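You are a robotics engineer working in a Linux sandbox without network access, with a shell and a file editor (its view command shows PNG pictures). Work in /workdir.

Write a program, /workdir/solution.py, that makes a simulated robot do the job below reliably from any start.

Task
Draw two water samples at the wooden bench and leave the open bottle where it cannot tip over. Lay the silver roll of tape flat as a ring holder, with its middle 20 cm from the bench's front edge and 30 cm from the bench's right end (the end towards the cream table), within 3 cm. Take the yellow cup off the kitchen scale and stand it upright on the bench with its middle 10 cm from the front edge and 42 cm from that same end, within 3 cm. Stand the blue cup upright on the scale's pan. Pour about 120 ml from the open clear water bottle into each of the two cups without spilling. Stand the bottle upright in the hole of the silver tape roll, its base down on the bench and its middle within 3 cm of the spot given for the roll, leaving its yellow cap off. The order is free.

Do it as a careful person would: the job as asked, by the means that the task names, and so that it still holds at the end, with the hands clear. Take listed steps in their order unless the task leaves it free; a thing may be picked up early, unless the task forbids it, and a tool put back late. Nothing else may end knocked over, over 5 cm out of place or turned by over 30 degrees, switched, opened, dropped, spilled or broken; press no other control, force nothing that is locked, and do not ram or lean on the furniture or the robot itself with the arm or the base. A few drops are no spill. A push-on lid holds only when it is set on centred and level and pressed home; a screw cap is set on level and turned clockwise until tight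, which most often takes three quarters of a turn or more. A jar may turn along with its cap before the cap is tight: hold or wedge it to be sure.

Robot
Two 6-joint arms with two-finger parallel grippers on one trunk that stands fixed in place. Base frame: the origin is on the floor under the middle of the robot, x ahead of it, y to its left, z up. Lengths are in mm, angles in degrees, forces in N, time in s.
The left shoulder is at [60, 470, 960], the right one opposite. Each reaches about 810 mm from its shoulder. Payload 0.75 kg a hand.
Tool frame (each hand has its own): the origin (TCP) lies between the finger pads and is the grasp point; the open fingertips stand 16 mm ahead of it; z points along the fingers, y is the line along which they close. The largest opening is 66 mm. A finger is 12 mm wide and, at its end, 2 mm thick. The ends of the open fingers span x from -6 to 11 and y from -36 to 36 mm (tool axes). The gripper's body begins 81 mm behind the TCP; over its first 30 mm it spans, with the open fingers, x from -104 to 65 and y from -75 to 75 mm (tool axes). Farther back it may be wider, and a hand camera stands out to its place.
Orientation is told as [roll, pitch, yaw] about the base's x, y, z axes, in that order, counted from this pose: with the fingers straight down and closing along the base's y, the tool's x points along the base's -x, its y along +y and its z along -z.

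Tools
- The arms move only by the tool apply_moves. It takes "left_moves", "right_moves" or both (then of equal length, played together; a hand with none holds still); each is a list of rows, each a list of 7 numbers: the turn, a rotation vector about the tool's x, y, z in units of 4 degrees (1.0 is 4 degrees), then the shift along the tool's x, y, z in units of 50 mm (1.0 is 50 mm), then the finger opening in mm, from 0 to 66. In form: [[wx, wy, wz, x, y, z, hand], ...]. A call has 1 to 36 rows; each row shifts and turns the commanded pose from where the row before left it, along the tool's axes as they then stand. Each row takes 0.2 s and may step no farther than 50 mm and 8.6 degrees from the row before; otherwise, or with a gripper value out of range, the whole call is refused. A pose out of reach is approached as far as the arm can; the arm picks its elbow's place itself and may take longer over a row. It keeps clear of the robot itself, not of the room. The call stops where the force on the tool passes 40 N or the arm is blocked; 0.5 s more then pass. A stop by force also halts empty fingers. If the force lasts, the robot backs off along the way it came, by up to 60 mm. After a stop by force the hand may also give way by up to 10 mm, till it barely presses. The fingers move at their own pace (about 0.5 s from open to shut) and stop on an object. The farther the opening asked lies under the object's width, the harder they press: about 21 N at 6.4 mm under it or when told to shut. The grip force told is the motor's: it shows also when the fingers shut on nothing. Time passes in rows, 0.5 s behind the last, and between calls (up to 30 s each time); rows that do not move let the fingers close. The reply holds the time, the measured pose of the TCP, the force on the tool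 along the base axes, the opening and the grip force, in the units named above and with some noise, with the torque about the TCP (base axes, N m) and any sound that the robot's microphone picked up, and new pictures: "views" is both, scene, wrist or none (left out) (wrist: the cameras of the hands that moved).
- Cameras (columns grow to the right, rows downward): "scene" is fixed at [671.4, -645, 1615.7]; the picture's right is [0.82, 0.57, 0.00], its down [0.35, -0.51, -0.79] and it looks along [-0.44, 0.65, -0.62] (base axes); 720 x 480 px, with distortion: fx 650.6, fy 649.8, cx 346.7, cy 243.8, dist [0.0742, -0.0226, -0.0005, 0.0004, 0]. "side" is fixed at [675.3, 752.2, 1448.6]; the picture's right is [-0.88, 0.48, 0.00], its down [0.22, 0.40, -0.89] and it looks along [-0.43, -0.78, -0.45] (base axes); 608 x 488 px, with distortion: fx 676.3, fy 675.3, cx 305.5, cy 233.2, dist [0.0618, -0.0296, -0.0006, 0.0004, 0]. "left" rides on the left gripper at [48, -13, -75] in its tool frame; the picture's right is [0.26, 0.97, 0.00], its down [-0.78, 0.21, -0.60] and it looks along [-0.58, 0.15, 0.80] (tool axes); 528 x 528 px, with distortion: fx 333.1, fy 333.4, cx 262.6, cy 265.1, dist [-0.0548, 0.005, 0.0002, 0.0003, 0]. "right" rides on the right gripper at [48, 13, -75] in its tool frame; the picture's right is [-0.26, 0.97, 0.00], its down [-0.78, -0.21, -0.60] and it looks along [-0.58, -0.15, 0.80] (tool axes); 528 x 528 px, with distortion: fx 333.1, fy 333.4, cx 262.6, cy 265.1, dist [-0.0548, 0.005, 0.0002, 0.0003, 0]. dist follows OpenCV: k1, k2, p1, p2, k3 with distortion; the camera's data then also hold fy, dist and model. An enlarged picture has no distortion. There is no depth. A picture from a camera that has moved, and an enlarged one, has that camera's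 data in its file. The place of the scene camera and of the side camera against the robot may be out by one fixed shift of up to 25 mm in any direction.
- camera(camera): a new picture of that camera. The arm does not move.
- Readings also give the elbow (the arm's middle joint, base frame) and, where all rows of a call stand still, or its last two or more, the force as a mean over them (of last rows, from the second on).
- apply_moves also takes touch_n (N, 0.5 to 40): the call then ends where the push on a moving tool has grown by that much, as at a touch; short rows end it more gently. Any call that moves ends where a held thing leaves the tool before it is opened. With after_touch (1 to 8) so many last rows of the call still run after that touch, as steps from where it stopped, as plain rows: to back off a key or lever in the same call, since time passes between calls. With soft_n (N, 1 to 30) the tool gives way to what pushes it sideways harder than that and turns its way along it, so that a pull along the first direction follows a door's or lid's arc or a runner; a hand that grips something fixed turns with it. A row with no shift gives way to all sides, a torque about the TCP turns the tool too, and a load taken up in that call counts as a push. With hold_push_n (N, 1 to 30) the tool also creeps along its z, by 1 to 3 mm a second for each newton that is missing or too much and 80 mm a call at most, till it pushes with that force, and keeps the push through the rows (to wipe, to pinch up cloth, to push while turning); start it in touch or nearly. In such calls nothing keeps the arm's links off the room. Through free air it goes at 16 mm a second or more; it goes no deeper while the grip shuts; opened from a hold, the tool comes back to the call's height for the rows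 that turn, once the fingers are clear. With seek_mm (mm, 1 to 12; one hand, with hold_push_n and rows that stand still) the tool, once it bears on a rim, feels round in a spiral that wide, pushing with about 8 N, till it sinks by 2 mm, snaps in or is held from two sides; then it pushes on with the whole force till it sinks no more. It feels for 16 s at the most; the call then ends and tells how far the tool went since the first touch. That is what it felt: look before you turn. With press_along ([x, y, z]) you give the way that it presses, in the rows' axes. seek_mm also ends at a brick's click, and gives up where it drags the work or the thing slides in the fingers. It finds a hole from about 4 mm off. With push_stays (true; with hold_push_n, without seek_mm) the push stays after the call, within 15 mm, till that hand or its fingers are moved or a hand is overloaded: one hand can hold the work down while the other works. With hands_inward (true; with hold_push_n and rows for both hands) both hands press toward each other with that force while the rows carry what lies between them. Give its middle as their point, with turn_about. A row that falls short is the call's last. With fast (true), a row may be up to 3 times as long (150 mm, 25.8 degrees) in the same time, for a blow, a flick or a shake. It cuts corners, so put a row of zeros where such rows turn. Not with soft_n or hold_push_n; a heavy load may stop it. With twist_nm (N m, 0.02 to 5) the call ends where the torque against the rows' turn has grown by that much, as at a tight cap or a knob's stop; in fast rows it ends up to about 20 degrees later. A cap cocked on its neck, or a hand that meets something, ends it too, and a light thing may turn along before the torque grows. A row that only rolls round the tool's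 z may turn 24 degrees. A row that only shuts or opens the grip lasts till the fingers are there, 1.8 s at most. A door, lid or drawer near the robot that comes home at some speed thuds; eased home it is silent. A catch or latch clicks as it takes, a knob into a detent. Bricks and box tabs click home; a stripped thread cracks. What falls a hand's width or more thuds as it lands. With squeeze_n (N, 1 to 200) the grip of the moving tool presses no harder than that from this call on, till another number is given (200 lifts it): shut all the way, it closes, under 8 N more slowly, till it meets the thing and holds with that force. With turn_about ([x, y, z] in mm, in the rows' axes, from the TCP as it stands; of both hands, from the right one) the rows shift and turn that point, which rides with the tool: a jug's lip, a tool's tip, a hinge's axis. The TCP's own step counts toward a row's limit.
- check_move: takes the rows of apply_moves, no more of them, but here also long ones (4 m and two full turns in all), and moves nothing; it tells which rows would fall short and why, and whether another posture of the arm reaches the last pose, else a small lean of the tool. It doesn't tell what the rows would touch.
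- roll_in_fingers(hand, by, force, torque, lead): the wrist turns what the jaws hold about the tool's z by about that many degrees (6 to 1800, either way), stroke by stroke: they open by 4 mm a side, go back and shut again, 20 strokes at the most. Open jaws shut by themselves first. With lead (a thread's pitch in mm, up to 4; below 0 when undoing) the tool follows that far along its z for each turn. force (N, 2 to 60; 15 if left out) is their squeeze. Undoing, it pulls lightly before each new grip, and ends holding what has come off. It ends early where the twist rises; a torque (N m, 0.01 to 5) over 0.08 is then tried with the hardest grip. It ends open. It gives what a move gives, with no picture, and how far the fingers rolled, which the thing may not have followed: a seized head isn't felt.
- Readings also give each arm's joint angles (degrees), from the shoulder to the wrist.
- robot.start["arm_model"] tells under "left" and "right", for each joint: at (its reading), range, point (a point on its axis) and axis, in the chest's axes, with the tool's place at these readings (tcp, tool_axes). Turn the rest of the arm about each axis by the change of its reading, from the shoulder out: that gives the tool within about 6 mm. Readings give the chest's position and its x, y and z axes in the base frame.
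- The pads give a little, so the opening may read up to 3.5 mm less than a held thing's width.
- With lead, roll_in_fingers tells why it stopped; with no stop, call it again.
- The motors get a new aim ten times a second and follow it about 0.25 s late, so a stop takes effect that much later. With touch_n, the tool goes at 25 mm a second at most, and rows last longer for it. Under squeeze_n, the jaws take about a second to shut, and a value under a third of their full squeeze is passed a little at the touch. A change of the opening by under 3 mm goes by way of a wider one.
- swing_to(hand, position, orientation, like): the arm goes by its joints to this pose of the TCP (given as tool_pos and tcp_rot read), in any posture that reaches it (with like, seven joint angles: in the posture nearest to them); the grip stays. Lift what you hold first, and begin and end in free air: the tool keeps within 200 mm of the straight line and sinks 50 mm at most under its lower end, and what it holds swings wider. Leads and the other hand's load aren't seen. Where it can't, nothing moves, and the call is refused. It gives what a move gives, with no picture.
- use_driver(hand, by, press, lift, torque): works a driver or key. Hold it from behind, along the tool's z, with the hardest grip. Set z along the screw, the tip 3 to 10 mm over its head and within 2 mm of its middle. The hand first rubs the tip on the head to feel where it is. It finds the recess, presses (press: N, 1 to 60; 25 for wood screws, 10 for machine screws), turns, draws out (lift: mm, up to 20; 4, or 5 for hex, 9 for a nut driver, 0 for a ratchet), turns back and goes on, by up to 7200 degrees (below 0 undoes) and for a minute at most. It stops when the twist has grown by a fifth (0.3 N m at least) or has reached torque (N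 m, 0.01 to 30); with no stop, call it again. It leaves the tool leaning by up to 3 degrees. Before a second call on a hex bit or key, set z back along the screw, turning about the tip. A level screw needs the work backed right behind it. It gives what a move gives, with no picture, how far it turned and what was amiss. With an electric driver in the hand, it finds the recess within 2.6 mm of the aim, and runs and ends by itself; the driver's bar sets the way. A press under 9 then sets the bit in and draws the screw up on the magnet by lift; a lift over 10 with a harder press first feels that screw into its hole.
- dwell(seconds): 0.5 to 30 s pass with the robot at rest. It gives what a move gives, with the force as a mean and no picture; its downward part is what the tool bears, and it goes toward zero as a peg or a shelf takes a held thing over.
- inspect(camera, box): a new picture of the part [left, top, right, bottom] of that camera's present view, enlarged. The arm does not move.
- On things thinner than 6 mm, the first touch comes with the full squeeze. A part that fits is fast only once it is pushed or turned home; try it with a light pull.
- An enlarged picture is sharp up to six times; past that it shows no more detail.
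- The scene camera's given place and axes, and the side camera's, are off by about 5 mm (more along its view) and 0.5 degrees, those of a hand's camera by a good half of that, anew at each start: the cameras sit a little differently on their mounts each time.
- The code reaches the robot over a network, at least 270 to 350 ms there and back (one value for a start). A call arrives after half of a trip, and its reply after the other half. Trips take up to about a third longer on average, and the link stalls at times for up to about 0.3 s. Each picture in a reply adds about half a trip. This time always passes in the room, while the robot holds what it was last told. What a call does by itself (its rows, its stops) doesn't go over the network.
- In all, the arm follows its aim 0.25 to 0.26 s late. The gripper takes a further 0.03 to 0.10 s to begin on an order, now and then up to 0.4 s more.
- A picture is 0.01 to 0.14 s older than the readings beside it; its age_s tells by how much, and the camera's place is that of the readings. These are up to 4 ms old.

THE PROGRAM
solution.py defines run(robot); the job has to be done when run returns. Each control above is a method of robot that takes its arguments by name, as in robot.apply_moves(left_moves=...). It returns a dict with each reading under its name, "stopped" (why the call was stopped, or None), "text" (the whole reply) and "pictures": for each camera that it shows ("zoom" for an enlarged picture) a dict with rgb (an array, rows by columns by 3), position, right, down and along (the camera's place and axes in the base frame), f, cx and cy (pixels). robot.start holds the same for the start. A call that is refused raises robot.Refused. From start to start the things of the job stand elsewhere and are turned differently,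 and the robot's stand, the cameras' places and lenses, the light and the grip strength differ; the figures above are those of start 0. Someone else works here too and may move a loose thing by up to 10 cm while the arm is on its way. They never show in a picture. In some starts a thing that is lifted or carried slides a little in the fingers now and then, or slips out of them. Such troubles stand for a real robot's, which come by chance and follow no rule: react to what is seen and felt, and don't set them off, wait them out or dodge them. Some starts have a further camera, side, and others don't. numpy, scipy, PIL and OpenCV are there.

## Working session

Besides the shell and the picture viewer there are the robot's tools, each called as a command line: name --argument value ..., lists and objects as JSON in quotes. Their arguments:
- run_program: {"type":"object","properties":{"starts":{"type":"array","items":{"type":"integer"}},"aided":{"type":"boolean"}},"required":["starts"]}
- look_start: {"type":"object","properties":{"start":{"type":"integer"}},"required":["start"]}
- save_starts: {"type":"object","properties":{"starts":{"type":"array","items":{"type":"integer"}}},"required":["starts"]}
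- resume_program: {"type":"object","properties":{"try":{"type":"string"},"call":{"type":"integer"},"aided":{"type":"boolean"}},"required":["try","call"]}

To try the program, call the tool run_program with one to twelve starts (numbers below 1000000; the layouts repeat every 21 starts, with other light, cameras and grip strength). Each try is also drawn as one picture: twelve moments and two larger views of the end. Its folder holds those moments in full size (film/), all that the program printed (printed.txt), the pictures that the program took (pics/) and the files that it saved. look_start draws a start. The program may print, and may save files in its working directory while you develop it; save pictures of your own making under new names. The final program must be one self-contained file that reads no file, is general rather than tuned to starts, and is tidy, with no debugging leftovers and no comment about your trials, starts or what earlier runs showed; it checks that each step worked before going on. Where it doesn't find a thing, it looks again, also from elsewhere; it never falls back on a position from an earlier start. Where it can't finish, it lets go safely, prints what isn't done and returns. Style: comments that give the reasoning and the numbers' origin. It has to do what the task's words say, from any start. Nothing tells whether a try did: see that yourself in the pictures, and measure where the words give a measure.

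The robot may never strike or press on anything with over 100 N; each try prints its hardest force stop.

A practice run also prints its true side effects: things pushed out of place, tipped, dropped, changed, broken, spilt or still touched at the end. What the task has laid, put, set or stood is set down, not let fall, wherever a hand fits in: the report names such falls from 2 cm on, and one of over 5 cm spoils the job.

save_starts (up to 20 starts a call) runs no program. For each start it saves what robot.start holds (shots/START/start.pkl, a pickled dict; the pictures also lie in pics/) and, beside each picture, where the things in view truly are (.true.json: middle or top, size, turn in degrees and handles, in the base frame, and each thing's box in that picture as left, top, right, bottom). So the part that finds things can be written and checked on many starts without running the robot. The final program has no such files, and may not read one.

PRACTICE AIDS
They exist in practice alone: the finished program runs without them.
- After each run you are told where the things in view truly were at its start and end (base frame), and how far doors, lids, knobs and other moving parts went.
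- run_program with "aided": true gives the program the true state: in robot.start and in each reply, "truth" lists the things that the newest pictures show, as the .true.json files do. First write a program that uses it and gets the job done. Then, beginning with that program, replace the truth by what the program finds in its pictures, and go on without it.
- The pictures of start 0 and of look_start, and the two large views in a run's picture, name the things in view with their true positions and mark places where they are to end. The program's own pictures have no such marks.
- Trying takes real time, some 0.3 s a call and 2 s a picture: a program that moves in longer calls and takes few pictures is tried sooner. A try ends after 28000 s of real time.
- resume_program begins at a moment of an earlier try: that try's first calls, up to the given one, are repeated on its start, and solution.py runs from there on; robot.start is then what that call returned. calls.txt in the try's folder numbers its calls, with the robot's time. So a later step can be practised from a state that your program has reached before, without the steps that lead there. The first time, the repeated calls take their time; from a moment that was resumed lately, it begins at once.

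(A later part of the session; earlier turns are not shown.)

View /workdir/dev/scene_a.png

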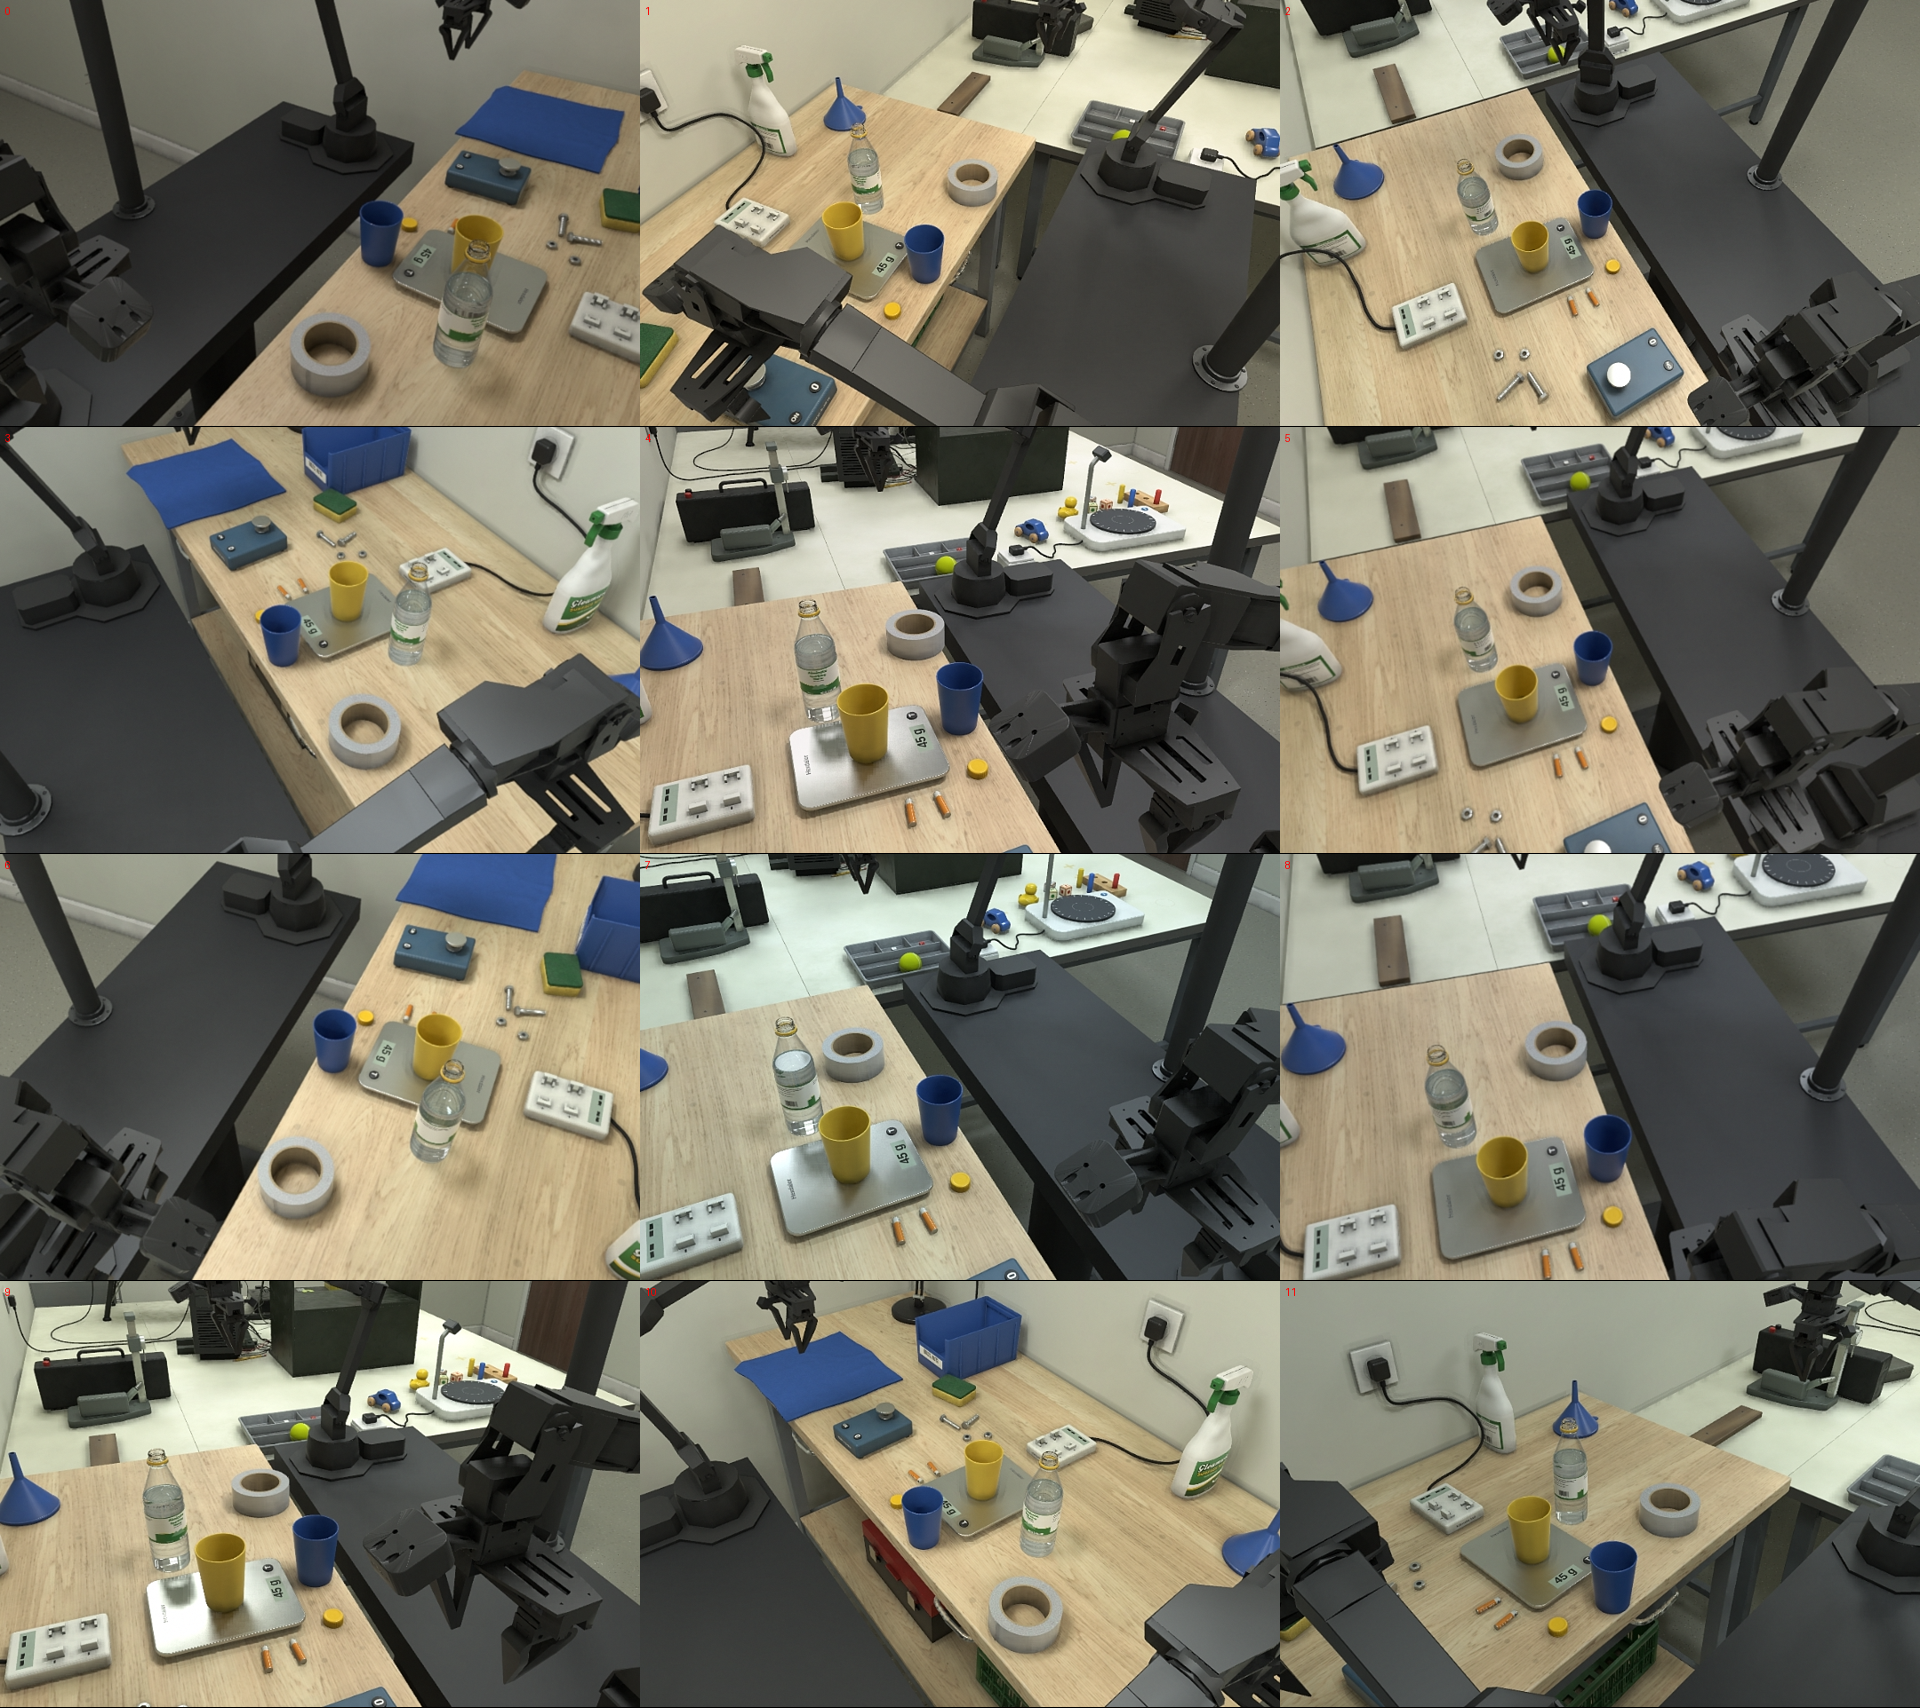

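View /workdir/dev/scene_b.png

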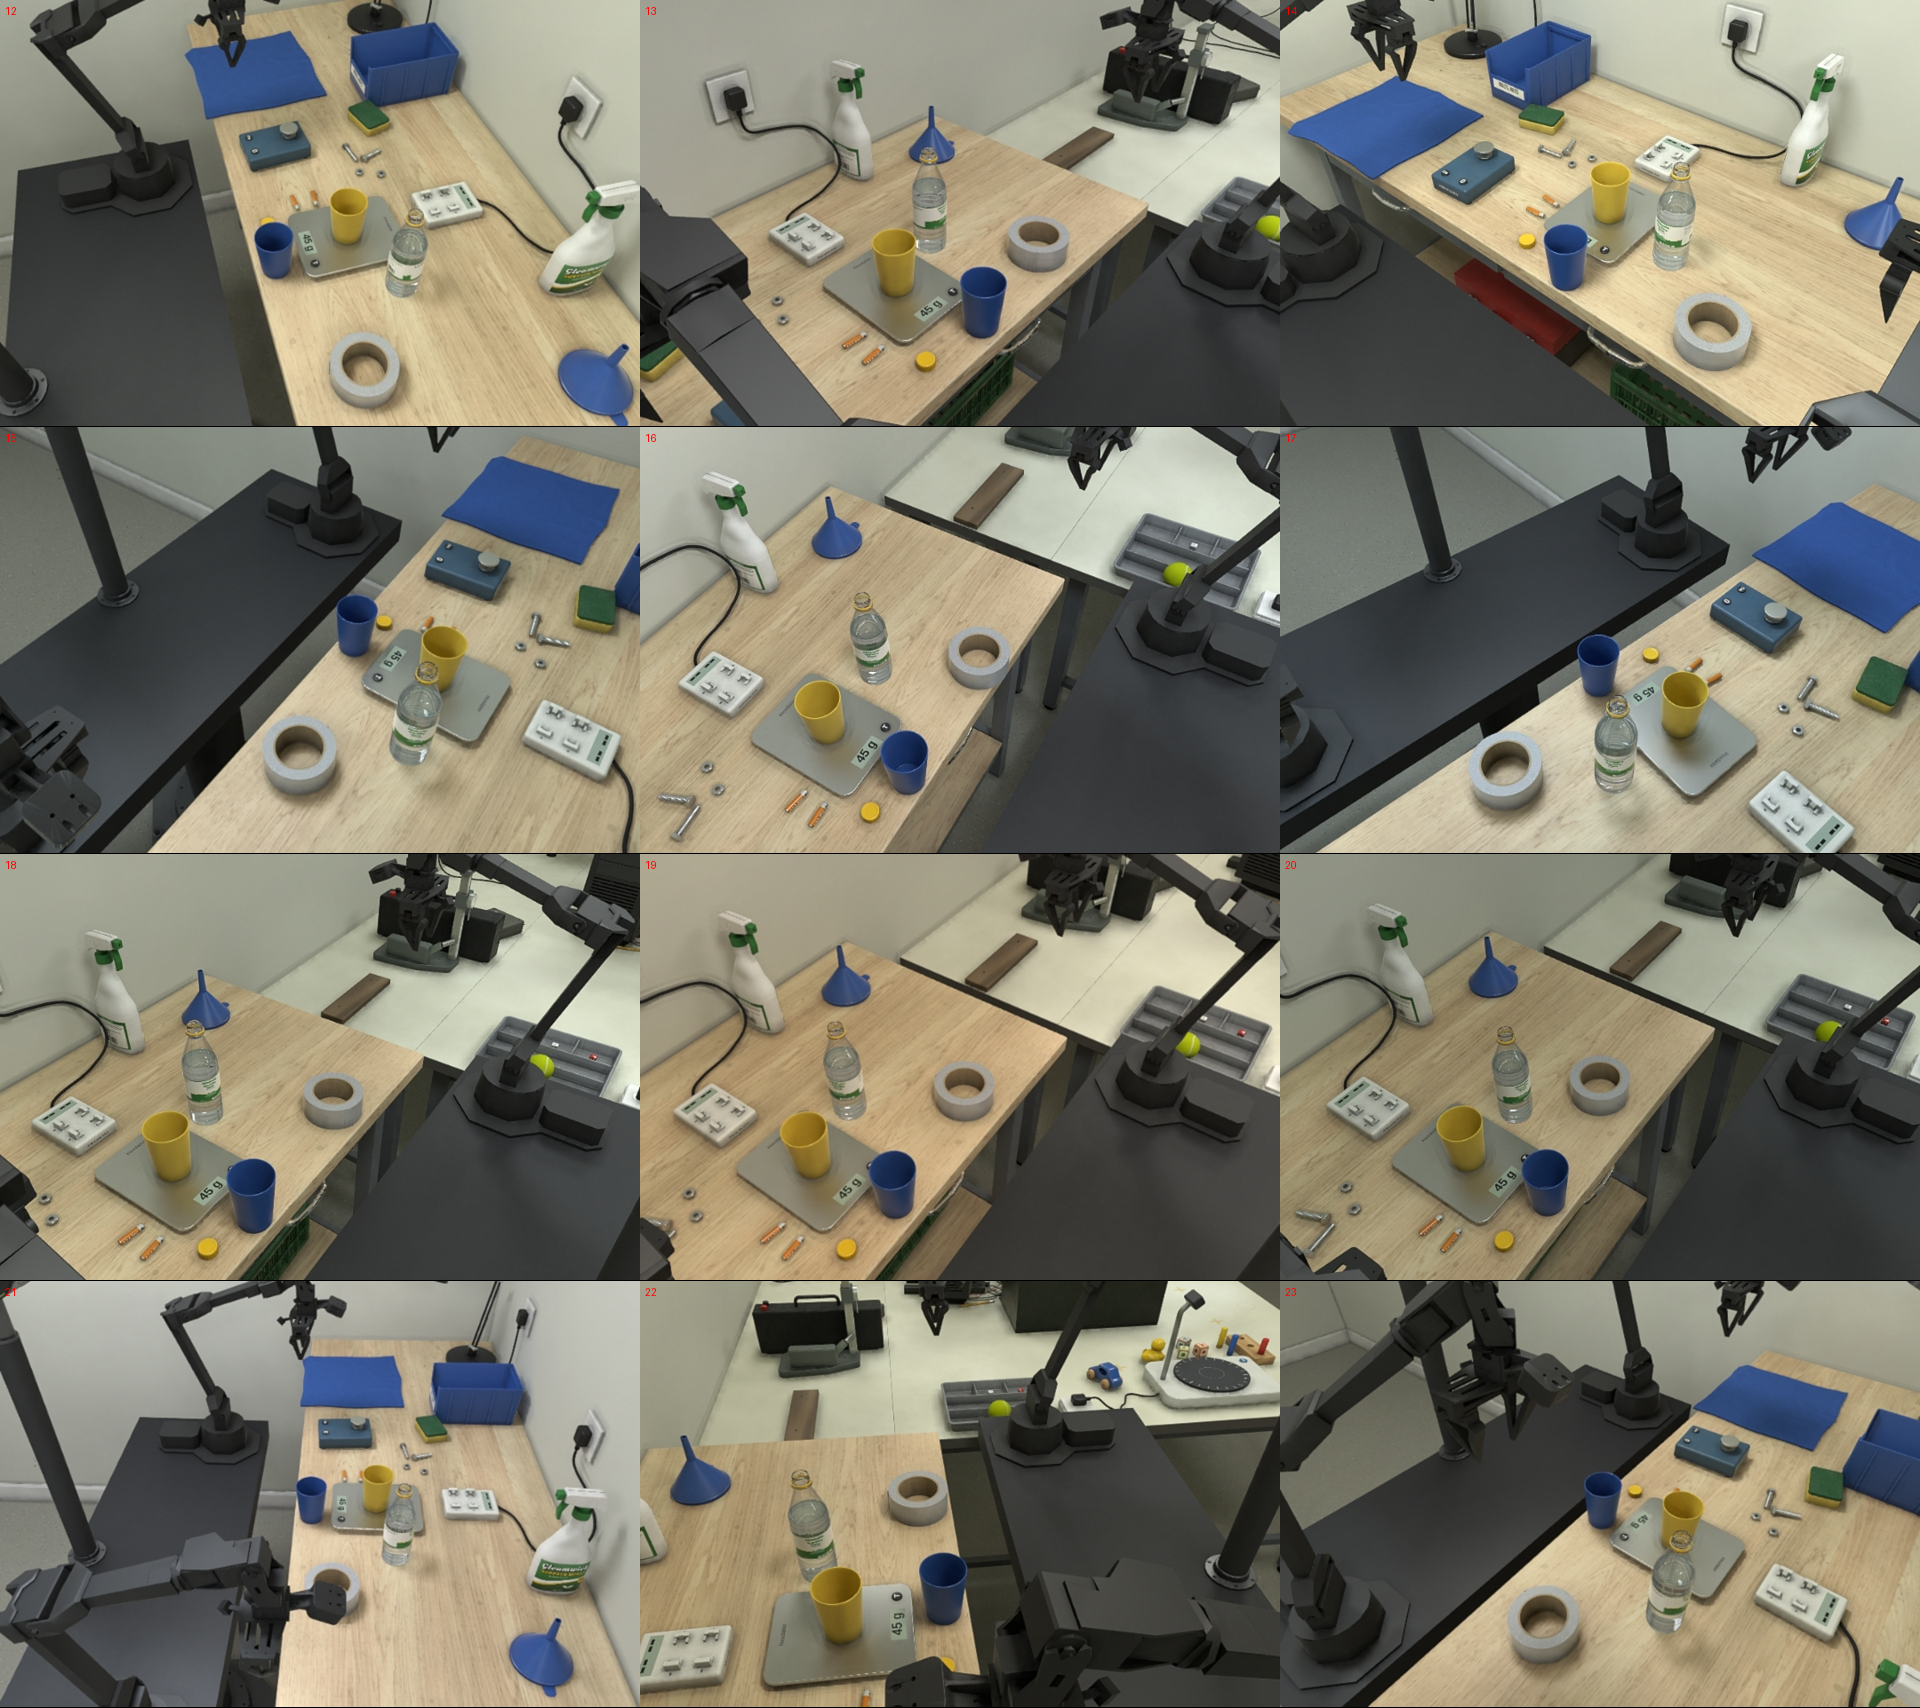

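```bash
cd /workdir && cat > dev/lib0.py <<'E'
import numpy as np, pickle, time
from scipy.spatial.transform import Rotation as Rot
R0=np.diag([-1.,1,-1])
def rpy2R(r): return Rot.from_euler('xyz',r,degrees=True).as_matrix()@R0
def R2rpy(R): return Rot.from_matrix(R@R0.T).as_euler('xyz',degrees=True)
def aim(yaw,down,roll=0):
    return Rot.from_euler('ZYZ',[yaw,90+down,roll],degrees=True).as_matrix()
def rx(a): return Rot.from_euler('x',a,degrees=True).as_matrix()
def ry(a): return Rot.from_euler('y',a,degrees=True).as_matrix()
def rz(a): return Rot.from_euler('z',a,degrees=True).as_matrix()
L1=np.hypot(300,60); A1=np.degrees(np.arctan2(60,300)); L2=300.; L3=200.
SH={'left':np.array([60,470,960.]),'right':np.array([60,-470,960.])}
SG={'left':-1,'right':1}
def fk(h,q):
    s=SG[h]; R=rz(s*q[0]); p=SH[h]+R@ry(q[1]+A1)@[0,0,L1]
    R=R@ry(q[1]+q[3]); p=p+R@[0,0,L2]
    R=R@rz(s*q[4])@ry(q[5])@rz(s*q[6])
    return p+R@[0,0,L3],R
def ik(h,p,R,flip=False):
    s=SG[h]; w=p-R[:,2]*L3-SH[h]; q1=np.degrees(np.arctan2(w[1],w[0])); r=np.hypot(w[0],w[1]); d=np.linalg.norm(w)
    if d>L1+L2: return None
    a=np.degrees(np.arctan2(r,w[2])-np.arccos((L1**2+d*d-L2**2)/(2*L1*d)))
    e=180-np.degrees(np.arccos((L1**2+L2**2-d*d)/(2*L1*L2)))
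    M=(rz(q1)@ry(a+e)).T@R
    a5,a6,a7=Rot.from_matrix(M).as_euler('ZYZ',degrees=True)
    if (abs(a5)>90)!=flip: a5,a6,a7=a5+180,-a6,a7+180
    wr=lambda x:(x+180)%360-180
    return np.array([s*q1,a-A1,0,e+A1,s*wr(a5),a6,s*wr(a7)])
def pose(r,h): return np.array(r[h+'_tool_pos']),rpy2R(r[h+'_tcp_rot'])
def rows_between(p0,R0_,p1,R1,grip,step=25,turn=5):
    w=Rot.from_matrix(R0_.T@R1).as_rotvec(degrees=True)
    n=int(max(1,np.ceil(np.linalg.norm(p1-p0)/step),np.ceil(np.linalg.norm(w)/turn)))
    out=[];R=R0_
    for i in range(n):
        out.append([*(w/n/4),*(R.T@(p1-p0)/n/50),grip]); R=R@Rot.from_rotvec(w/n,degrees=True).as_matrix()
    return [[float(x) for x in r] for r in out]
E
python3 - <<'E'
import sys; sys.path.insert(0,'/workdir/dev')
from lib0 import *
np.set_printoptions(precision=1,suppress=True)
print(fk('left',[0.09, -19.3, 0.0, 90.81, -0.09, 108.89, 0.12]))
print(ik('right',np.array([300.5,-469.8,1158.1]),rpy2R([0,.4,-.1])))
for p,R in [([400,-250,1150],aim(35,60)),([440,-130,1050],aim(42,20)),([539,-36,1010],aim(42,20)),([539,-36,1010],aim(42,0)),([578,24,1050],aim(42,0,-90)),([578,24,1050],aim(42,0,90))]:
    print(ik('right',np.array(p,float),R))
print(ik('left',np.array([380,250,1100.]),aim(-35,70)))
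E
cat dev/lib0.py > solution.py; cat >> solution.py <<'E'
np.set_printoptions(precision=1,suppress=True)
def show(tag,r,h,cmd=None):
    p,R=pose(r,h)
    s=f"{tag} t={r['time_s']} p={p} q={r[h+'_joint angles']} F={r[h+'_ft_force']} stop={r['stopped']}"
    if cmd is not None: s+=f" err={p-cmd[0]} rot={Rot.from_matrix(R@cmd[1].T).as_rotvec(degrees=True)}"
    print(s)
def run(robot):
    st=robot.start
    print([t for t in st['truth'] if 'bottle' in t['name']])
    z=robot.inspect(camera='side',box=[20,175,190,345]); print(z['text']); print({k:v for k,v in z['pictures']['zoom'].items() if k!='rgb'})
    h='right'; cmd=pose(st,h)
    log=[]
    def go(p,R,grip=66,views='wrist',**k):
        nonlocal cmd
        rows=rows_between(*cmd,np.array(p,float),R,grip)
        r=robot.apply_moves(**{h+'_moves':rows},views=views,**k)
        cmd=(np.array(p,float),R); show('go',r,h,cmd); log.append(r); return r
    r=go([340,-400,1200],aim(15,70)); print(r['text']); print(list(r))
    r=go([340,-400,1200],aim(15,70),views='none')
    r=go([340,-400,1200],aim(15,70),views='none')
    r=go([400,-250,1150],aim(35,60))
    r=go([400,-250,1150],aim(35,60),views='none')
    r=go([400,-250,1150],aim(35,60),views='none')
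    p=np.array([420,-150,1060.]);R=aim(42,20)
    r=robot.swing_to(hand=h,position=p.tolist(),orientation=R2rpy(R).tolist(),like=ik(h,p,R).tolist()); cmd=(p,R); show('swing',r,h,cmd); print(r['text'])
    r=go(p,R)
    r=go(p+[0,0,-30],R)
    r=go(p+[40,36,-40],R,views='both')
    h='left'; cmd=pose(st,h)
    r=go([380,250,1100],aim(-35,70))
    z=robot.inspect(camera='left',box=[132,50,396,314]); print(z['text'])
    print(robot.check_move(left_moves=[[0,0,0,0,0,10,66]])['text'])
    print(robot.dwell(seconds=1)['text'])
    pickle.dump(log,open('log.pkl','wb'))
E
```

```text
(array([ 300.6,  469.9, 1158.1]), array([[-1., -0., -0.],
       [-0.,  1.,  0.],
       [ 0.,  0., -1.]]))
[  0.  -19.3   0.   90.8   0.  108.9   0.1]
[32.2 -9.3  0.  88.3  1.5 71.1 -2.9]
[ 41.7  -0.4   0.  118.7  -1.9  -8.3   1.7]
[42.3 26.   0.  88.5  3.  -4.6 -2.9]
[ 42.3  30.6   0.   95.6   0.4 -36.3  -0.4]
[ 44.3  38.9   0.   71.7   6.4 -20.8 -96. ]
[ 44.3  38.9   0.   71.7   6.4 -20.8  84. ]
[34.4 -7.4  0.  93.1  0.2 74.3 -0.6]
```

run_program --starts '[0]' --aided true

```text
start 0: the program ran to its end; ended at 21 s after 15 calls; force stops 0; side effects: none; picture: runs/003_start0/film.png
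truly, at the start (base frame, mm): duct tape middle [395.0, -160.0, 924.0], turned -2.0 degrees; side bench top top [623.0, 300.0, 900.0], turned -90.0 degrees; plastic cup middle [498.0, 120.0, 968.0], turned -90.0 degrees; plastic cup middle [340.0, 90.0, 950.0], turned -90.0 degrees; kitchen scale pan top [518.0, 120.0, 918.0], turned -90.0 degrees; full water bottle middle [539.0, -36.0, 1006.0], turned 60.0 degrees; force gauge power button middle [363.0, 441.0, 942.0], slid to -0.0 (shut 0.0, open 2.0); force gauge zero button middle [367.0, 391.0, 942.0], slid to -0.0 (shut 0.0, open 2.0); force gauge anvil middle [456.0, 423.0, 961.0], slid to -0.0 (shut 0.0, open 12.0); force gauge middle [420.0, 420.0, 924.0], turned -86.0 degrees; rechargeable cell middle [421.0, 245.0, 905.0], turned -86.0 degrees; lid middle [350.0, 200.0, 906.0], turned -90.0 degrees; rechargeable cell middle [466.0, 245.0, 905.0], turned -97.0 degrees; bolt middle [590.0, 360.0, 909.0], turned -80.0 degrees; microfibre cloth middle [441.0, 749.0, 903.0]; nut middle [590.0, 295.0, 904.0], turned -30.0 degrees
truly, at the end (base frame, mm): duct tape middle [395.0, -160.0, 924.0], turned -2.0 degrees; side bench top top [623.0, 300.0, 900.0], turned -90.0 degrees; plastic cup middle [498.0, 120.0, 968.0], turned -90.0 degrees; plastic cup middle [340.0, 90.0, 950.0], turned -90.0 degrees; kitchen scale pan top [518.0, 120.0, 918.0], turned -90.0 degrees; full water bottle middle [539.0, -36.0, 1006.0], turned 60.0 degrees; lid middle [350.0, 200.0, 906.0], turned -90.0 degrees; rechargeable cell middle [421.0, 245.0, 905.0], turned -86.0 degrees; kitchen scale tare button middle [414.0, 65.0, 919.0], slid to -0.0 (shut 0.0, open 2.0); force gauge zero button middle [367.0, 391.0, 942.0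], slid to -0.0 (shut 0.0, open 2.0); rechargeable cell middle [466.0, 245.0, 905.0], turned -97.0 degrees; force gauge anvil middle [456.0, 423.0, 961.0], slid to -0.0 (shut 0.0, open 12.0); force gauge power button middle [363.0, 441.0, 942.0], slid to -0.0 (shut 0.0, open 2.0); force gauge middle [420.0, 420.0, 924.0], turned -86.0 degrees; kitchen scale middle [500.0, 120.0, 909.0], turned -90.0 degrees; nut middle [590.0, 295.0, 904.0], turned -30.0 degrees
truly, parts that move: force gauge power button slides from 0 (shut) to 2 (open) mm: -0 at the start, -0 to -0 on the way, -0 at the end; force gauge zero button slides from 0 (shut) to 2 (open) mm: -0 at the start, -0 to -0 on the way, -0 at the end; force gauge anvil slides from 0 (shut) to 12 (open) mm: -0 at the start, -0 to -0 on the way, -0 at the end; kitchen scale tare button slides from 0 (shut) to 2 (open) mm: -0 at the start, -0 to -0 on the way, -0 at the end; cell charger front contact spring slides from 0 (shut) to 5 (open) mm: -0 at the start, -0 to -0 on the way, -0 at the end
 0.6, 71.5, -2.5] F=[-5.0, -3.3, -1.5] stop=None err=[-1.5 -1.4 -0.7] rot=[-0.7 -0.  -0.2]
go t=8.9 p=[ 398.5 -251.3 1149.4] q=[32.5, -9.4, 0.0, 88.4, 0.6, 71.4, -2.5] F=[-3.7, -3.0, -1.3] stop=None err=[-1.5 -1.3 -0.6] rot=[-0.7 -0.  -0.2]
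swing t=11.4 p=[ 420.8 -150.8 1058.8] q=[41.3, -6.1, 0.0, 123.0, -4.4, -6.2, 4.2] F=[1.9, 0.8, 7.5] stop=None err=[ 0.8 -0.8 -1.2] rot=[-0.4  0.5 -0.2]
time_s: 11.4
left_tool_pos: [300.5, 469.9, 1158.3]
left_tcp_rot: [0.1, 0.3, 0.1]
left_ft_force: [-0.9, -0.5, -0.2]
left_wrist_torque: [0.05, 0.04, 0.06]
left_opening: 65.9
left_finger_force: 0.0
left_joint angles: [0.0, -19.3, 0.0, 90.8, -0.1, 108.9, 0.1]
left_elbow: [18.0, 471.2, 1262.4]
right_tool_pos: [420.8, -150.8, 1058.8]
right_tcp_rot: [0.1, -69.4, 41.7]
right_ft_force: [1.9, 0.8, 7.5]
right_wrist_torque: [-0.35, 0.27, -0.01]
right_opening: 65.7
right_finger_force: 0.1
right_joint angles: [41.3, -6.1, 0.0, 123.0, -4.4, -6.2, 4.2]
right_elbow: [77.9, -451.8, 1263.8]
chest position: [-0.0, -0.1, 960.1]
chest axes: [[1.0, 0.0, 0.0], [0.0, 1.0, 0.0], [0.0, 0.0, 1.0]]
go t=12.4 p=[ 420.6 -151.  1058. ] q=[41.3, -6.1, 0.0, 123.2, -4.1, -6.5, 3.8] F=[1.9, 0.8, 7.1] stop=None err=[ 0.6 -1.  -2. ] rot=[-0.3  0.4 -0.2]
go t=13.8 p=[ 419.8 -151.3 1029.2] q=[41.4, -3.3, 0.0, 126.4, -1.6, -12.5, 1.4] F=[1.8, 0.5, 8.0] stop=None err=[-0.2 -1.3 -0.8] rot=[-0.3  0.4 -0.2]
go t=15.3 p=[ 456.8 -117.3 1011.2] q=[41.5, 7.0, 0.0, 116.9, -1.6, -12.7, 1.2] F=[-11.4, -8.5, -0.8] stop=None err=[-3.2 -3.3 -8.8] rot=[-0.9  0.8 -0.1]
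go t=18.4 p=[ 377.3  254.3 1098.8] q=[34.3, -7.8, 0.0, 93.6, -0.1, 74.9, -0.1] F=[-11.0, 7.1, -7.3] stop=None err=[-2.7  4.3 -1.2] rot=[0.5 0.4 0.7]
1.94 times; it has an f, cx and cy of its own
every row is in reach
time_s: 21.1
left_tool_pos: [377.9, 252.8, 1099.6]
left_tcp_rot: [0.2, -19.6, -34.7]
left_ft_force: [-8.8, 6.6, -5.4]
left_mean force: [-8.89, 6.9, -6.4]
left_wrist_torque: [0.06, 0.16, 0.03]
left_opening: 65.9
left_finger_force: 0.1
left_joint angles: [34.4, -7.7, 0.0, 93.4, -0.1, 74.8, -0.3]
left_elbow: [79.7, 461.8, 1265.0]
right_tool_pos: [458.2, -115.9, 1012.6]
right_tcp_rot: [-0.4, -69.0, 42.3]
right_ft_force: [-6.7, -6.4, 0.1]
right_mean force: [-7.67, -6.71, 0.2]
right_wrist_torque: [0.14, -0.19, 0.02]
right_opening: 65.7
right_finger_force: 0.0
right_joint angles: [41.5, 7.2, 0.0, 116.4, -1.6, -12.6, 1.2]
right_elbow: [130.4, -403.7, 1250.3]
chest position: [-0.0, -0.1, 960.1]
chest axes: [[1.0, 0.0, 0.0], [0.0, 1.0, 0.0], [0.0, 0.0, 1.0]]
```

```bash
cd /workdir; ls -R runs | head -60; head -50 runs/003_start0/printed.txt; cat runs/003_start0/calls.txt | cut -c1-200
```

```text
runs:
003_start0

runs/003_start0:
calls.txt
film
film.png
log.pkl
pics
printed.txt
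solution.py

runs/003_start0/film:
00_0s.png
01_0s.png
02_7s.png
03_7s.png
04_13s.png
05_13s.png
06_15s.png
07_15s.png
08_21s.png
09_21s.png
10_21s.png
11_21s.png

runs/003_start0/pics:
000_left.json
000_left.png
000_right.json
000_right.png
000_scene.json
000_scene.png
000_side.json
000_side.png
001_zoom.json
001_zoom.png
002_right.json
002_right.png
005_right.json
005_right.png
010_right.json
010_right.png
012_right.json
012_right.png
013_right.json
013_right.png
013_scene.json
013_scene.png
014_left.json
014_left.png
015_zoom.json
015_zoom.png
[{'name': 'full water bottle', 'centre': [539.0, -36.0, 1006.0], 'size': [64.0, 64.0, 213.0], 'yaw': 60.0, 'tilt': 0, 'foot_top_z': [900.0, 1113.0]}]
2.87 times; it has an f, cx and cy of its own
{'position': array([ 675.3,  752.2, 1448.6]), 'right': array([-0.9,  0.5,  0. ]), 'down': array([ 0.2,  0.4, -0.9]), 'along': array([-0.4, -0.8, -0.5]), 'f': 1937.7, 'cx': 874.1, 'cy': 166.4, 'age_s': 0.092}
go t=2.4 p=[ 340.7 -400.  1192.1] q=[13.9, -20.2, 0.0, 86.6, 0.2, 95.5, -0.8] F=[-0.6, -0.7, -7.7] stop=None err=[ 0.7  0.  -7.9] rot=[-0.6  1.8 -0.3]
time_s: 2.4
left_tool_pos: [300.4, 469.8, 1158.3]
left_tcp_rot: [0.1, 0.3, 0.1]
left_ft_force: [-0.4, 0.6, -1.1]
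left_wrist_torque: [0.07, 0.03, 0.03]
left_opening: 65.9
left_finger_force: 0.0
left_joint angles: [0.1, -19.3, 0.0, 90.8, -0.1, 108.9, 0.1]
left_elbow: [18.0, 471.2, 1262.4]
right_tool_pos: [340.7, -400.0, 1192.1]
right_tcp_rot: [-0.1, -18.1, 14.7]
right_ft_force: [-0.6, -0.7, -7.7]
right_wrist_torque: [-0.01, 0.4, 0.0]
right_opening: 65.7
right_finger_force: 0.0
right_joint angles: [13.9, -20.2, 0.0, 86.6, 0.2, 95.5, -0.8]
right_elbow: [13.9, -480.6, 1262.0]
right joints allow a turn about the tool's z of: [170.0, -170.0]
chest position: [-0.0, -0.1, 960.1]
chest axes: [[1.0, 0.0, 0.0], [0.0, 1.0, 0.0], [0.0, 0.0, 1.0]]
['stopped', 'text', 'time_s', 'left_tool_pos', 'left_tcp_rot', 'left_ft_force', 'left_wrist_torque', 'left_opening', 'left_finger_force', 'left_joint angles', 'left_elbow', 'right_tool_pos', 'right_tcp_rot', 'right_ft_force', 'right_wrist_torque', 'right_opening', 'right_finger_force', 'right_joint angles', 'right_elbow', "right joints allow a turn about the tool's z of", 'chest position', 'chest axes', 'truth', 'pictures']
go t=3.6 p=[ 340.9 -399.3 1193. ] q=[14.1, -20.2, 0.0, 86.5, 0.1, 95.4, -0.8] F=[1.0, -1.2, -7.1] stop=None err=[ 0.9  0.7 -7. ] rot=[-0.5  1.6 -0.1]
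go t=4.5 p=[ 340.9 -399.2 1193.4] q=[14.1, -20.2, 0.0, 86.4, 0.1, 95.4, -0.8] F=[0.5, -1.7, -6.3] stop=None err=[ 0.9  0.8 -6.6] rot=[-0.5  1.5 -0.1]
go t=6.8 p=[ 397.3 -253.5 1149.1] q=[32.5, -9.5, 0.0, 88.4, 0.5, 72.0, -2.2] F=[-8.7, -7.1, -6.7] stop=None err=[-2.7 -3.5 -0.9] rot=[-1.   0.3 -0.5]
go t=7.9 p=[ 398.5 -251.4 1149.3] q=[32.5, -9.4, 0.0, 88.4, 0.6, 71.5, -2.5] F=[-5.0, -3.3, -1.5] stop=None err=[-1.5 -1.4 -0.7] rot=[-0.7 -0.  -0.2]
go t=8.9 p=[ 398.5 -251.3 1149.4] q=[32.5, -9.4, 0.0, 88.4, 0.6, 71.4, -2.5] F=[-3.7, -3.0, -1.3] stop=None err=[-1.5 -1.3 -0.6] rot=[-0.7 -0.  -0.2]
swing t=11.4 p=[ 420.8 -150.8 1058.8] q=[41.3, -6.1, 0.0, 123.0, -4.4, -6.2, 4.2] F=[1.9, 0.8, 7.5] stop=None err=[ 0.8 -0.8 -1.2] rot=[-0.4  0.5 -0.2]
time_s: 11.4
left_tool_pos: [300.5, 469.9, 1158.3]
left_tcp_rot: [0.1, 0.3, 0.1]
left_ft_force: [-0.9, -0.5, -0.2]
left_wrist_torque: [0.05, 0.04, 0.06]
left_opening: 65.9
left_finger_force: 0.0
left_joint angles: [0.0, -19.3, 0.0, 90.8, -0.1, 108.9, 0.1]
left_elbow: [18.0, 471.2, 1262.4]
right_tool_pos: [420.8, -150.8, 1058.8]
right_tcp_rot: [0.1, -69.4, 41.7]
right_ft_force: [1.9, 0.8, 7.5]
right_wrist_torque: [-0.35, 0.27, -0.01]
right_opening: 65.7
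right_finger_force: 0.1
right_joint angles: [41.3, -6.1, 0.0, 123.0, -4.4, -6.2, 4.2]
right_elbow: [77.9, -451.8, 1263.8]
chest position: [-0.0, -0.1, 960.1]
chest axes: [[1.0, 0.0, 0.0], [0.0, 1.0, 0.0], [0.0, 0.0, 1.0]]
1 0.2 s inspect
2 2.4 s apply_moves
3 3.6 s apply_moves
4 4.5 s apply_moves
5 6.8 s apply_moves
6 7.9 s apply_moves
7 8.9 s apply_moves
8 11.4 s swing_to
9 12.4 s apply_moves
10 13.8 s apply_moves
11 15.3 s apply_moves
12 18.4 s apply_moves
13 18.9 s inspect
14 19.3 s check_move
15 21.1 s dwell
```

```bash
cd /workdir && cat > dev/mont.py <<'E'
import sys
from PIL import Image, ImageDraw
def mont(files,out,cols=3,w=528):
    ims=[]
    for f in files:
        im=Image.open(f).convert('RGB'); im=im.resize((w,int(w*im.height/im.width)),Image.LANCZOS)
        ImageDraw.Draw(im).text((4,4),'/'.join(f.split('/')[-3:]),fill=(255,0,0)); ims.append(im)
    h=max(i.height for i in ims); rows=(len(ims)+cols-1)//cols
    W=Image.new('RGB',(cols*w,rows*h))
    for i,im in enumerate(ims): W.paste(im,((i%cols)*w,(i//cols)*h))
    W.save(out)
if __name__=='__main__':
    mont(sys.argv[3:],'/workdir/dev/m.png',int(sys.argv[1]),int(sys.argv[2]))
E
P=runs/003_start0/pics; python3 dev/mont.py 3 528 $P/001_zoom.png $P/005_right.png $P/012_right.png $P/013_right.png $P/014_left.png $P/015_zoom.png
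```

```text
(no output)
```

View /workdir/dev/m.png

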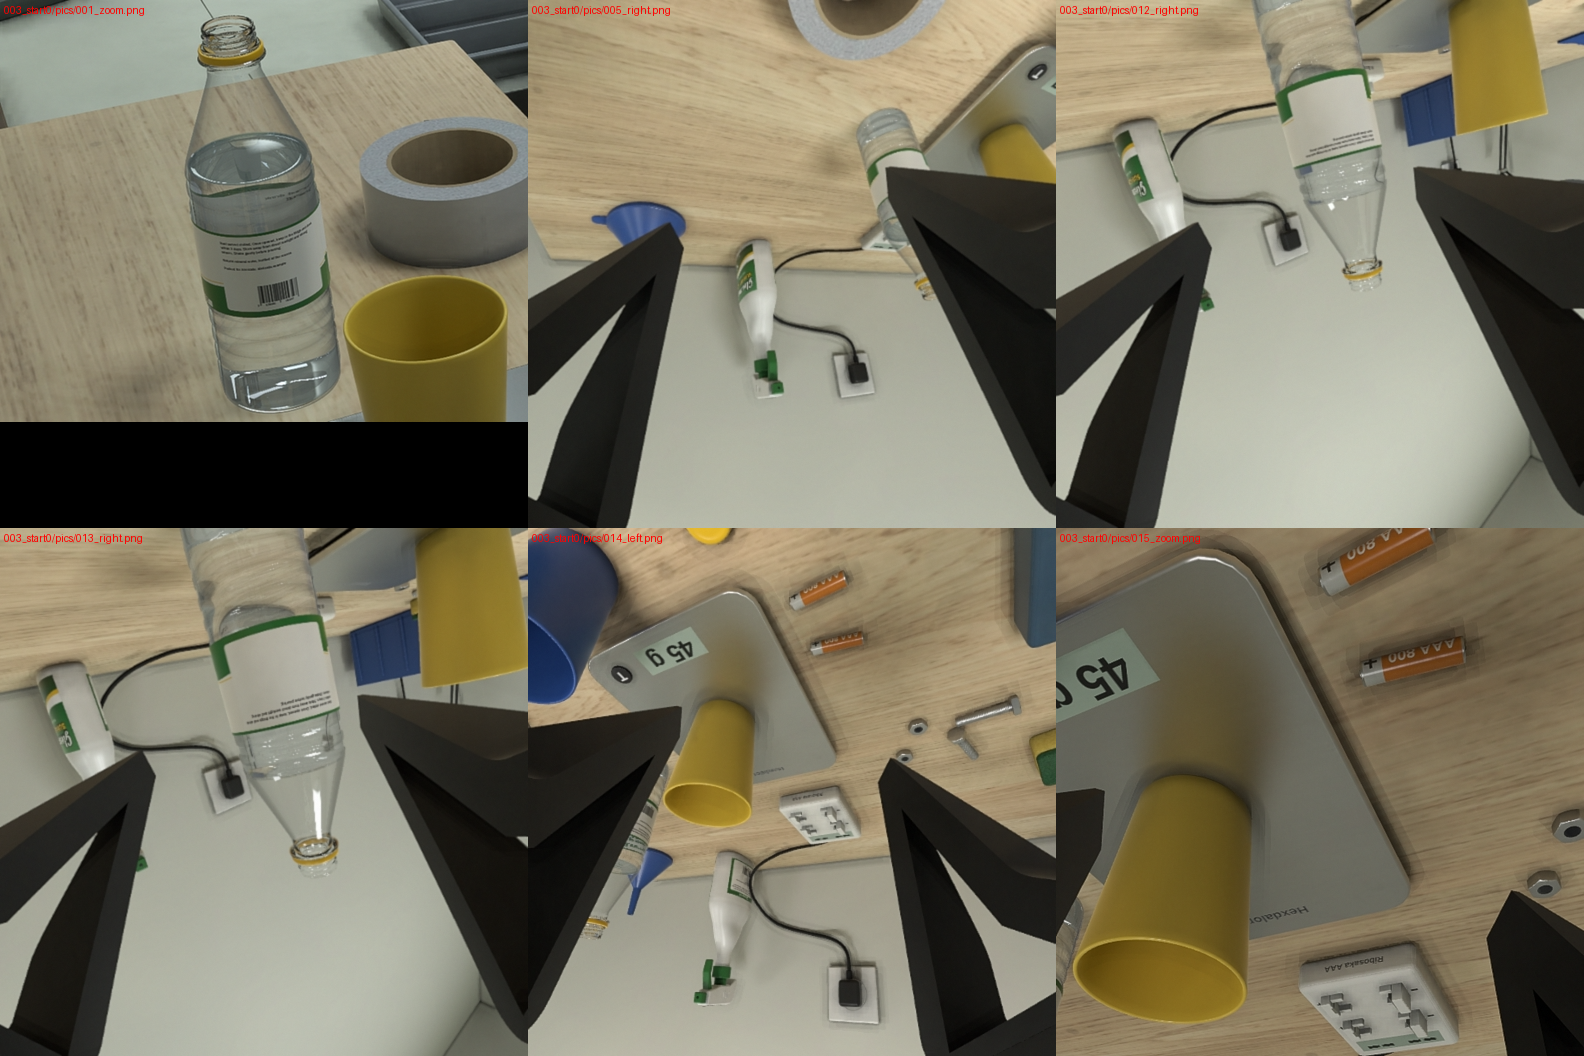

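```bash
cd /workdir && cat > dev/cam0.py <<'E'
import numpy as np, json, cv2
from scipy.spatial.transform import Rotation as Rot
class Cam:
    def __init__(s,p):
        s.p=np.array(p['position'],float); M=np.array([p['right'],p['down'],p['along']],float).T
        u,_,vt=np.linalg.svd(M); s.R=u@vt
        s.f=p['f'];s.fy=p.get('fy',p['f']);s.cx=p['cx'];s.cy=p['cy'];s.d=np.array(p.get('dist',[0]*5),float); s.rgb=p.get('rgb')
    def proj(s,P,R=None,p=None):
        R=s.R if R is None else R; p=s.p if p is None else p
        c=(np.asarray(P,float)-p)@R; x=c[...,0]/c[...,2]; y=c[...,1]/c[...,2]; r2=x*x+y*y; k1,k2,p1,p2,k3=s.d
        g=1+k1*r2+k2*r2*r2+k3*r2**3
        return np.stack([s.f*(x*g+2*p1*x*y+p2*(r2+2*x*x))+s.cx,s.fy*(y*g+p1*(r2+2*y*y)+2*p2*x*y)+s.cy],-1)
def load(path):
    p=json.load(open(path+'.json')); p['rgb']=cv2.imread(path+'.png')[...,::-1].copy(); return p
E
python3 - <<'E'
import sys; sys.path.insert(0,'/workdir/dev')
from cam0 import *; import pickle
np.set_printoptions(precision=1,suppress=True)
log=pickle.load(open('/workdir/runs/003_start0/log.pkl','rb'))
r=log[-1]; c=Cam(r['pictures']['left'])
for t in r['truth']:
    print({k:v for k,v in t.items()}, c.proj(t.get('centre',t.get('top'))))
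for s in range(8):
    p=load(f'/workdir/shots/{s}/pics/000_left'); c=Cam(p)
    for t in json.load(open(f'/workdir/shots/{s}/pics/000_left.true.json'))['things']:
        if 'box' in t and ('button' in t['name'] or t['name'] in('nut','lid')):
            b=t['box']; print(s,t['name'],(b[0]+b[2])/2,(b[1]+b[3])/2,c.proj(t['centre']))
E
```

```text
{'name': 'duct tape', 'centre': [395.0, -160.0, 924.0], 'size': [115.0, 115.0, 48.0], 'yaw': -2.0, 'tilt': 0, 'foot_top_z': [900.0, 948.0]} [-76.9 188.4]
{'name': 'side bench top', 'top': [623.0, 300.0, 900.0], 'size': [1488.0, 638.0], 'yaw': -90.0} [390.2 231.8]
{'name': 'plastic cup', 'centre': [498.0, 120.0, 968.0], 'size': [74.0, 72.0, 100.0], 'yaw': -90.0, 'tilt': 0, 'foot_top_z': [918.0, 1018.0]} [181.7 235.1]
{'name': 'plastic cup', 'centre': [340.0, 90.0, 950.0], 'size': [74.0, 72.0, 100.0], 'yaw': -90.0, 'tilt': 0, 'foot_top_z': [900.0, 1000.0]} [18.3 65.8]
{'name': 'kitchen scale pan', 'top': [518.0, 120.0, 918.0], 'size': [146.0, 140.0], 'yaw': -90.0} [202.5 209.8]
{'name': 'full water bottle', 'centre': [539.0, -36.0, 1006.0], 'size': [64.0, 64.0, 213.0], 'yaw': 60.0, 'tilt': 0, 'foot_top_z': [900.0, 1113.0]} [ 73.9 308.6]
{'name': 'lid', 'centre': [350.0, 200.0, 906.0], 'size': [32.0, 32.0, 13.0], 'yaw': -90.0, 'tilt': 0, 'foot_top_z': [900.0, 913.0]} [190.7 -13.7]
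{'name': 'rechargeable cell', 'centre': [421.0, 245.0, 905.0], 'size': [44.0, 10.0, 10.0], 'yaw': -86.0, 'tilt': 11, 'foot_top_z': [899.0, 911.0]} [294.   72.9]
{'name': 'kitchen scale tare button', 'centre': [414.0, 65.0, 919.0], 'handles': [[414.0, 65.0, 921.0]], 'moves': 'slides', 'axis': [0.0, 0.0, -1.0], 'now': -0.0, 'shut_open': [0.0, 2.0]} [ 89.7 141.7]
{'name': 'force gauge zero button', 'centre': [367.0, 391.0, 942.0], 'handles': [[367.0, 391.0, 945.0]], 'moves': 'slides', 'axis': [0.0, 0.0, -1.0], 'now': -0.0, 'shut_open': [0.0, 2.0]} [ 586.4 -105.4]
{'name': 'rechargeable cell', 'centre': [466.0, 245.0, 905.0], 'size': [44.0, 10.0, 10.0], 'yaw': -97.0, 'tilt': 11, 'foot_top_z': [899.0, 911.0]} [309.2 126.4]
{'name': 'force gauge anvil', 'centre': [456.0, 423.0, 961.0], 'handles': [[456.0, 423.0, 967.0]], 'moves': 'slides', 'axis': [0.0, 0.0, -1.0], 'now': -0.0, 'shut_open': [0.0, 12.0]} [615.4  91.7]
{'name': 'force gauge power button', 'centre': [363.0, 441.0, 942.0], 'handles': [[363.0, 441.0, 945.0]], 'moves': 'slides', 'axis': [0.0, 0.0, -1.0], 'now': -0.0, 'shut_open': [0.0, 2.0]} [ 751.4 -178.9]
{'name': 'force gauge', 'centre': [420.0, 420.0, 924.0], 'size': [100.0, 150.0, 48.0], 'yaw': -86.0, 'tilt': 0, 'foot_top_z': [900.0, 948.0]} [599.   -2.4]
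{'name': 'kitchen scale', 'centre': [500.0, 120.0, 909.0], 'size': [170.0, 220.0, 18.0], 'yaw': -90.0, 'tilt': 0, 'foot_top_z': [900.0, 918.0]} [195.7 191.2]
{'name': 'nut', 'centre': [590.0, 295.0, 904.0], 'size': [19.0, 16.0, 8.0], 'yaw': -30.0, 'tilt': 0, 'foot_top_z': [900.0, 908.0]} [384.1 215.7]
0 force gauge power button 208.5 162.5 [212.7 164.1]
0 force gauge zero button 152.5 156.5 [156.  154.6]
1 force gauge power button 223.0 169.0 [213.9 164. ]
1 force gauge zero button 167.5 159.5 [157.2 154.6]
1 lid -4.0 88.5 [-41.  75.]
2 force gauge power button 79.5 58.5 [97.2 74.4]
2 force gauge zero button 10.5 47.0 [32.5 63.9]
3 force gauge power button 167.5 91.5 [160.9  89.8]
3 force gauge zero button 104.0 76.5 [97.1 78.9]
4 force gauge power button 138.5 87.0 [161.3  90.2]
4 force gauge zero button 71.0 74.5 [97.5 79.2]
5 force gauge power button 208.5 148.0 [212.9 164.1]
5 force gauge zero button 150.0 136.0 [156.3 154.7]
6 force gauge power button 134.5 152.0 [156.8 151.1]
6 force gauge zero button 74.0 147.0 [ 98.8 141.6]
7 force gauge power button 168.5 158.5 [156.7 151.4]
7 force gauge zero button 112.5 148.0 [ 98.7 142.1]
```

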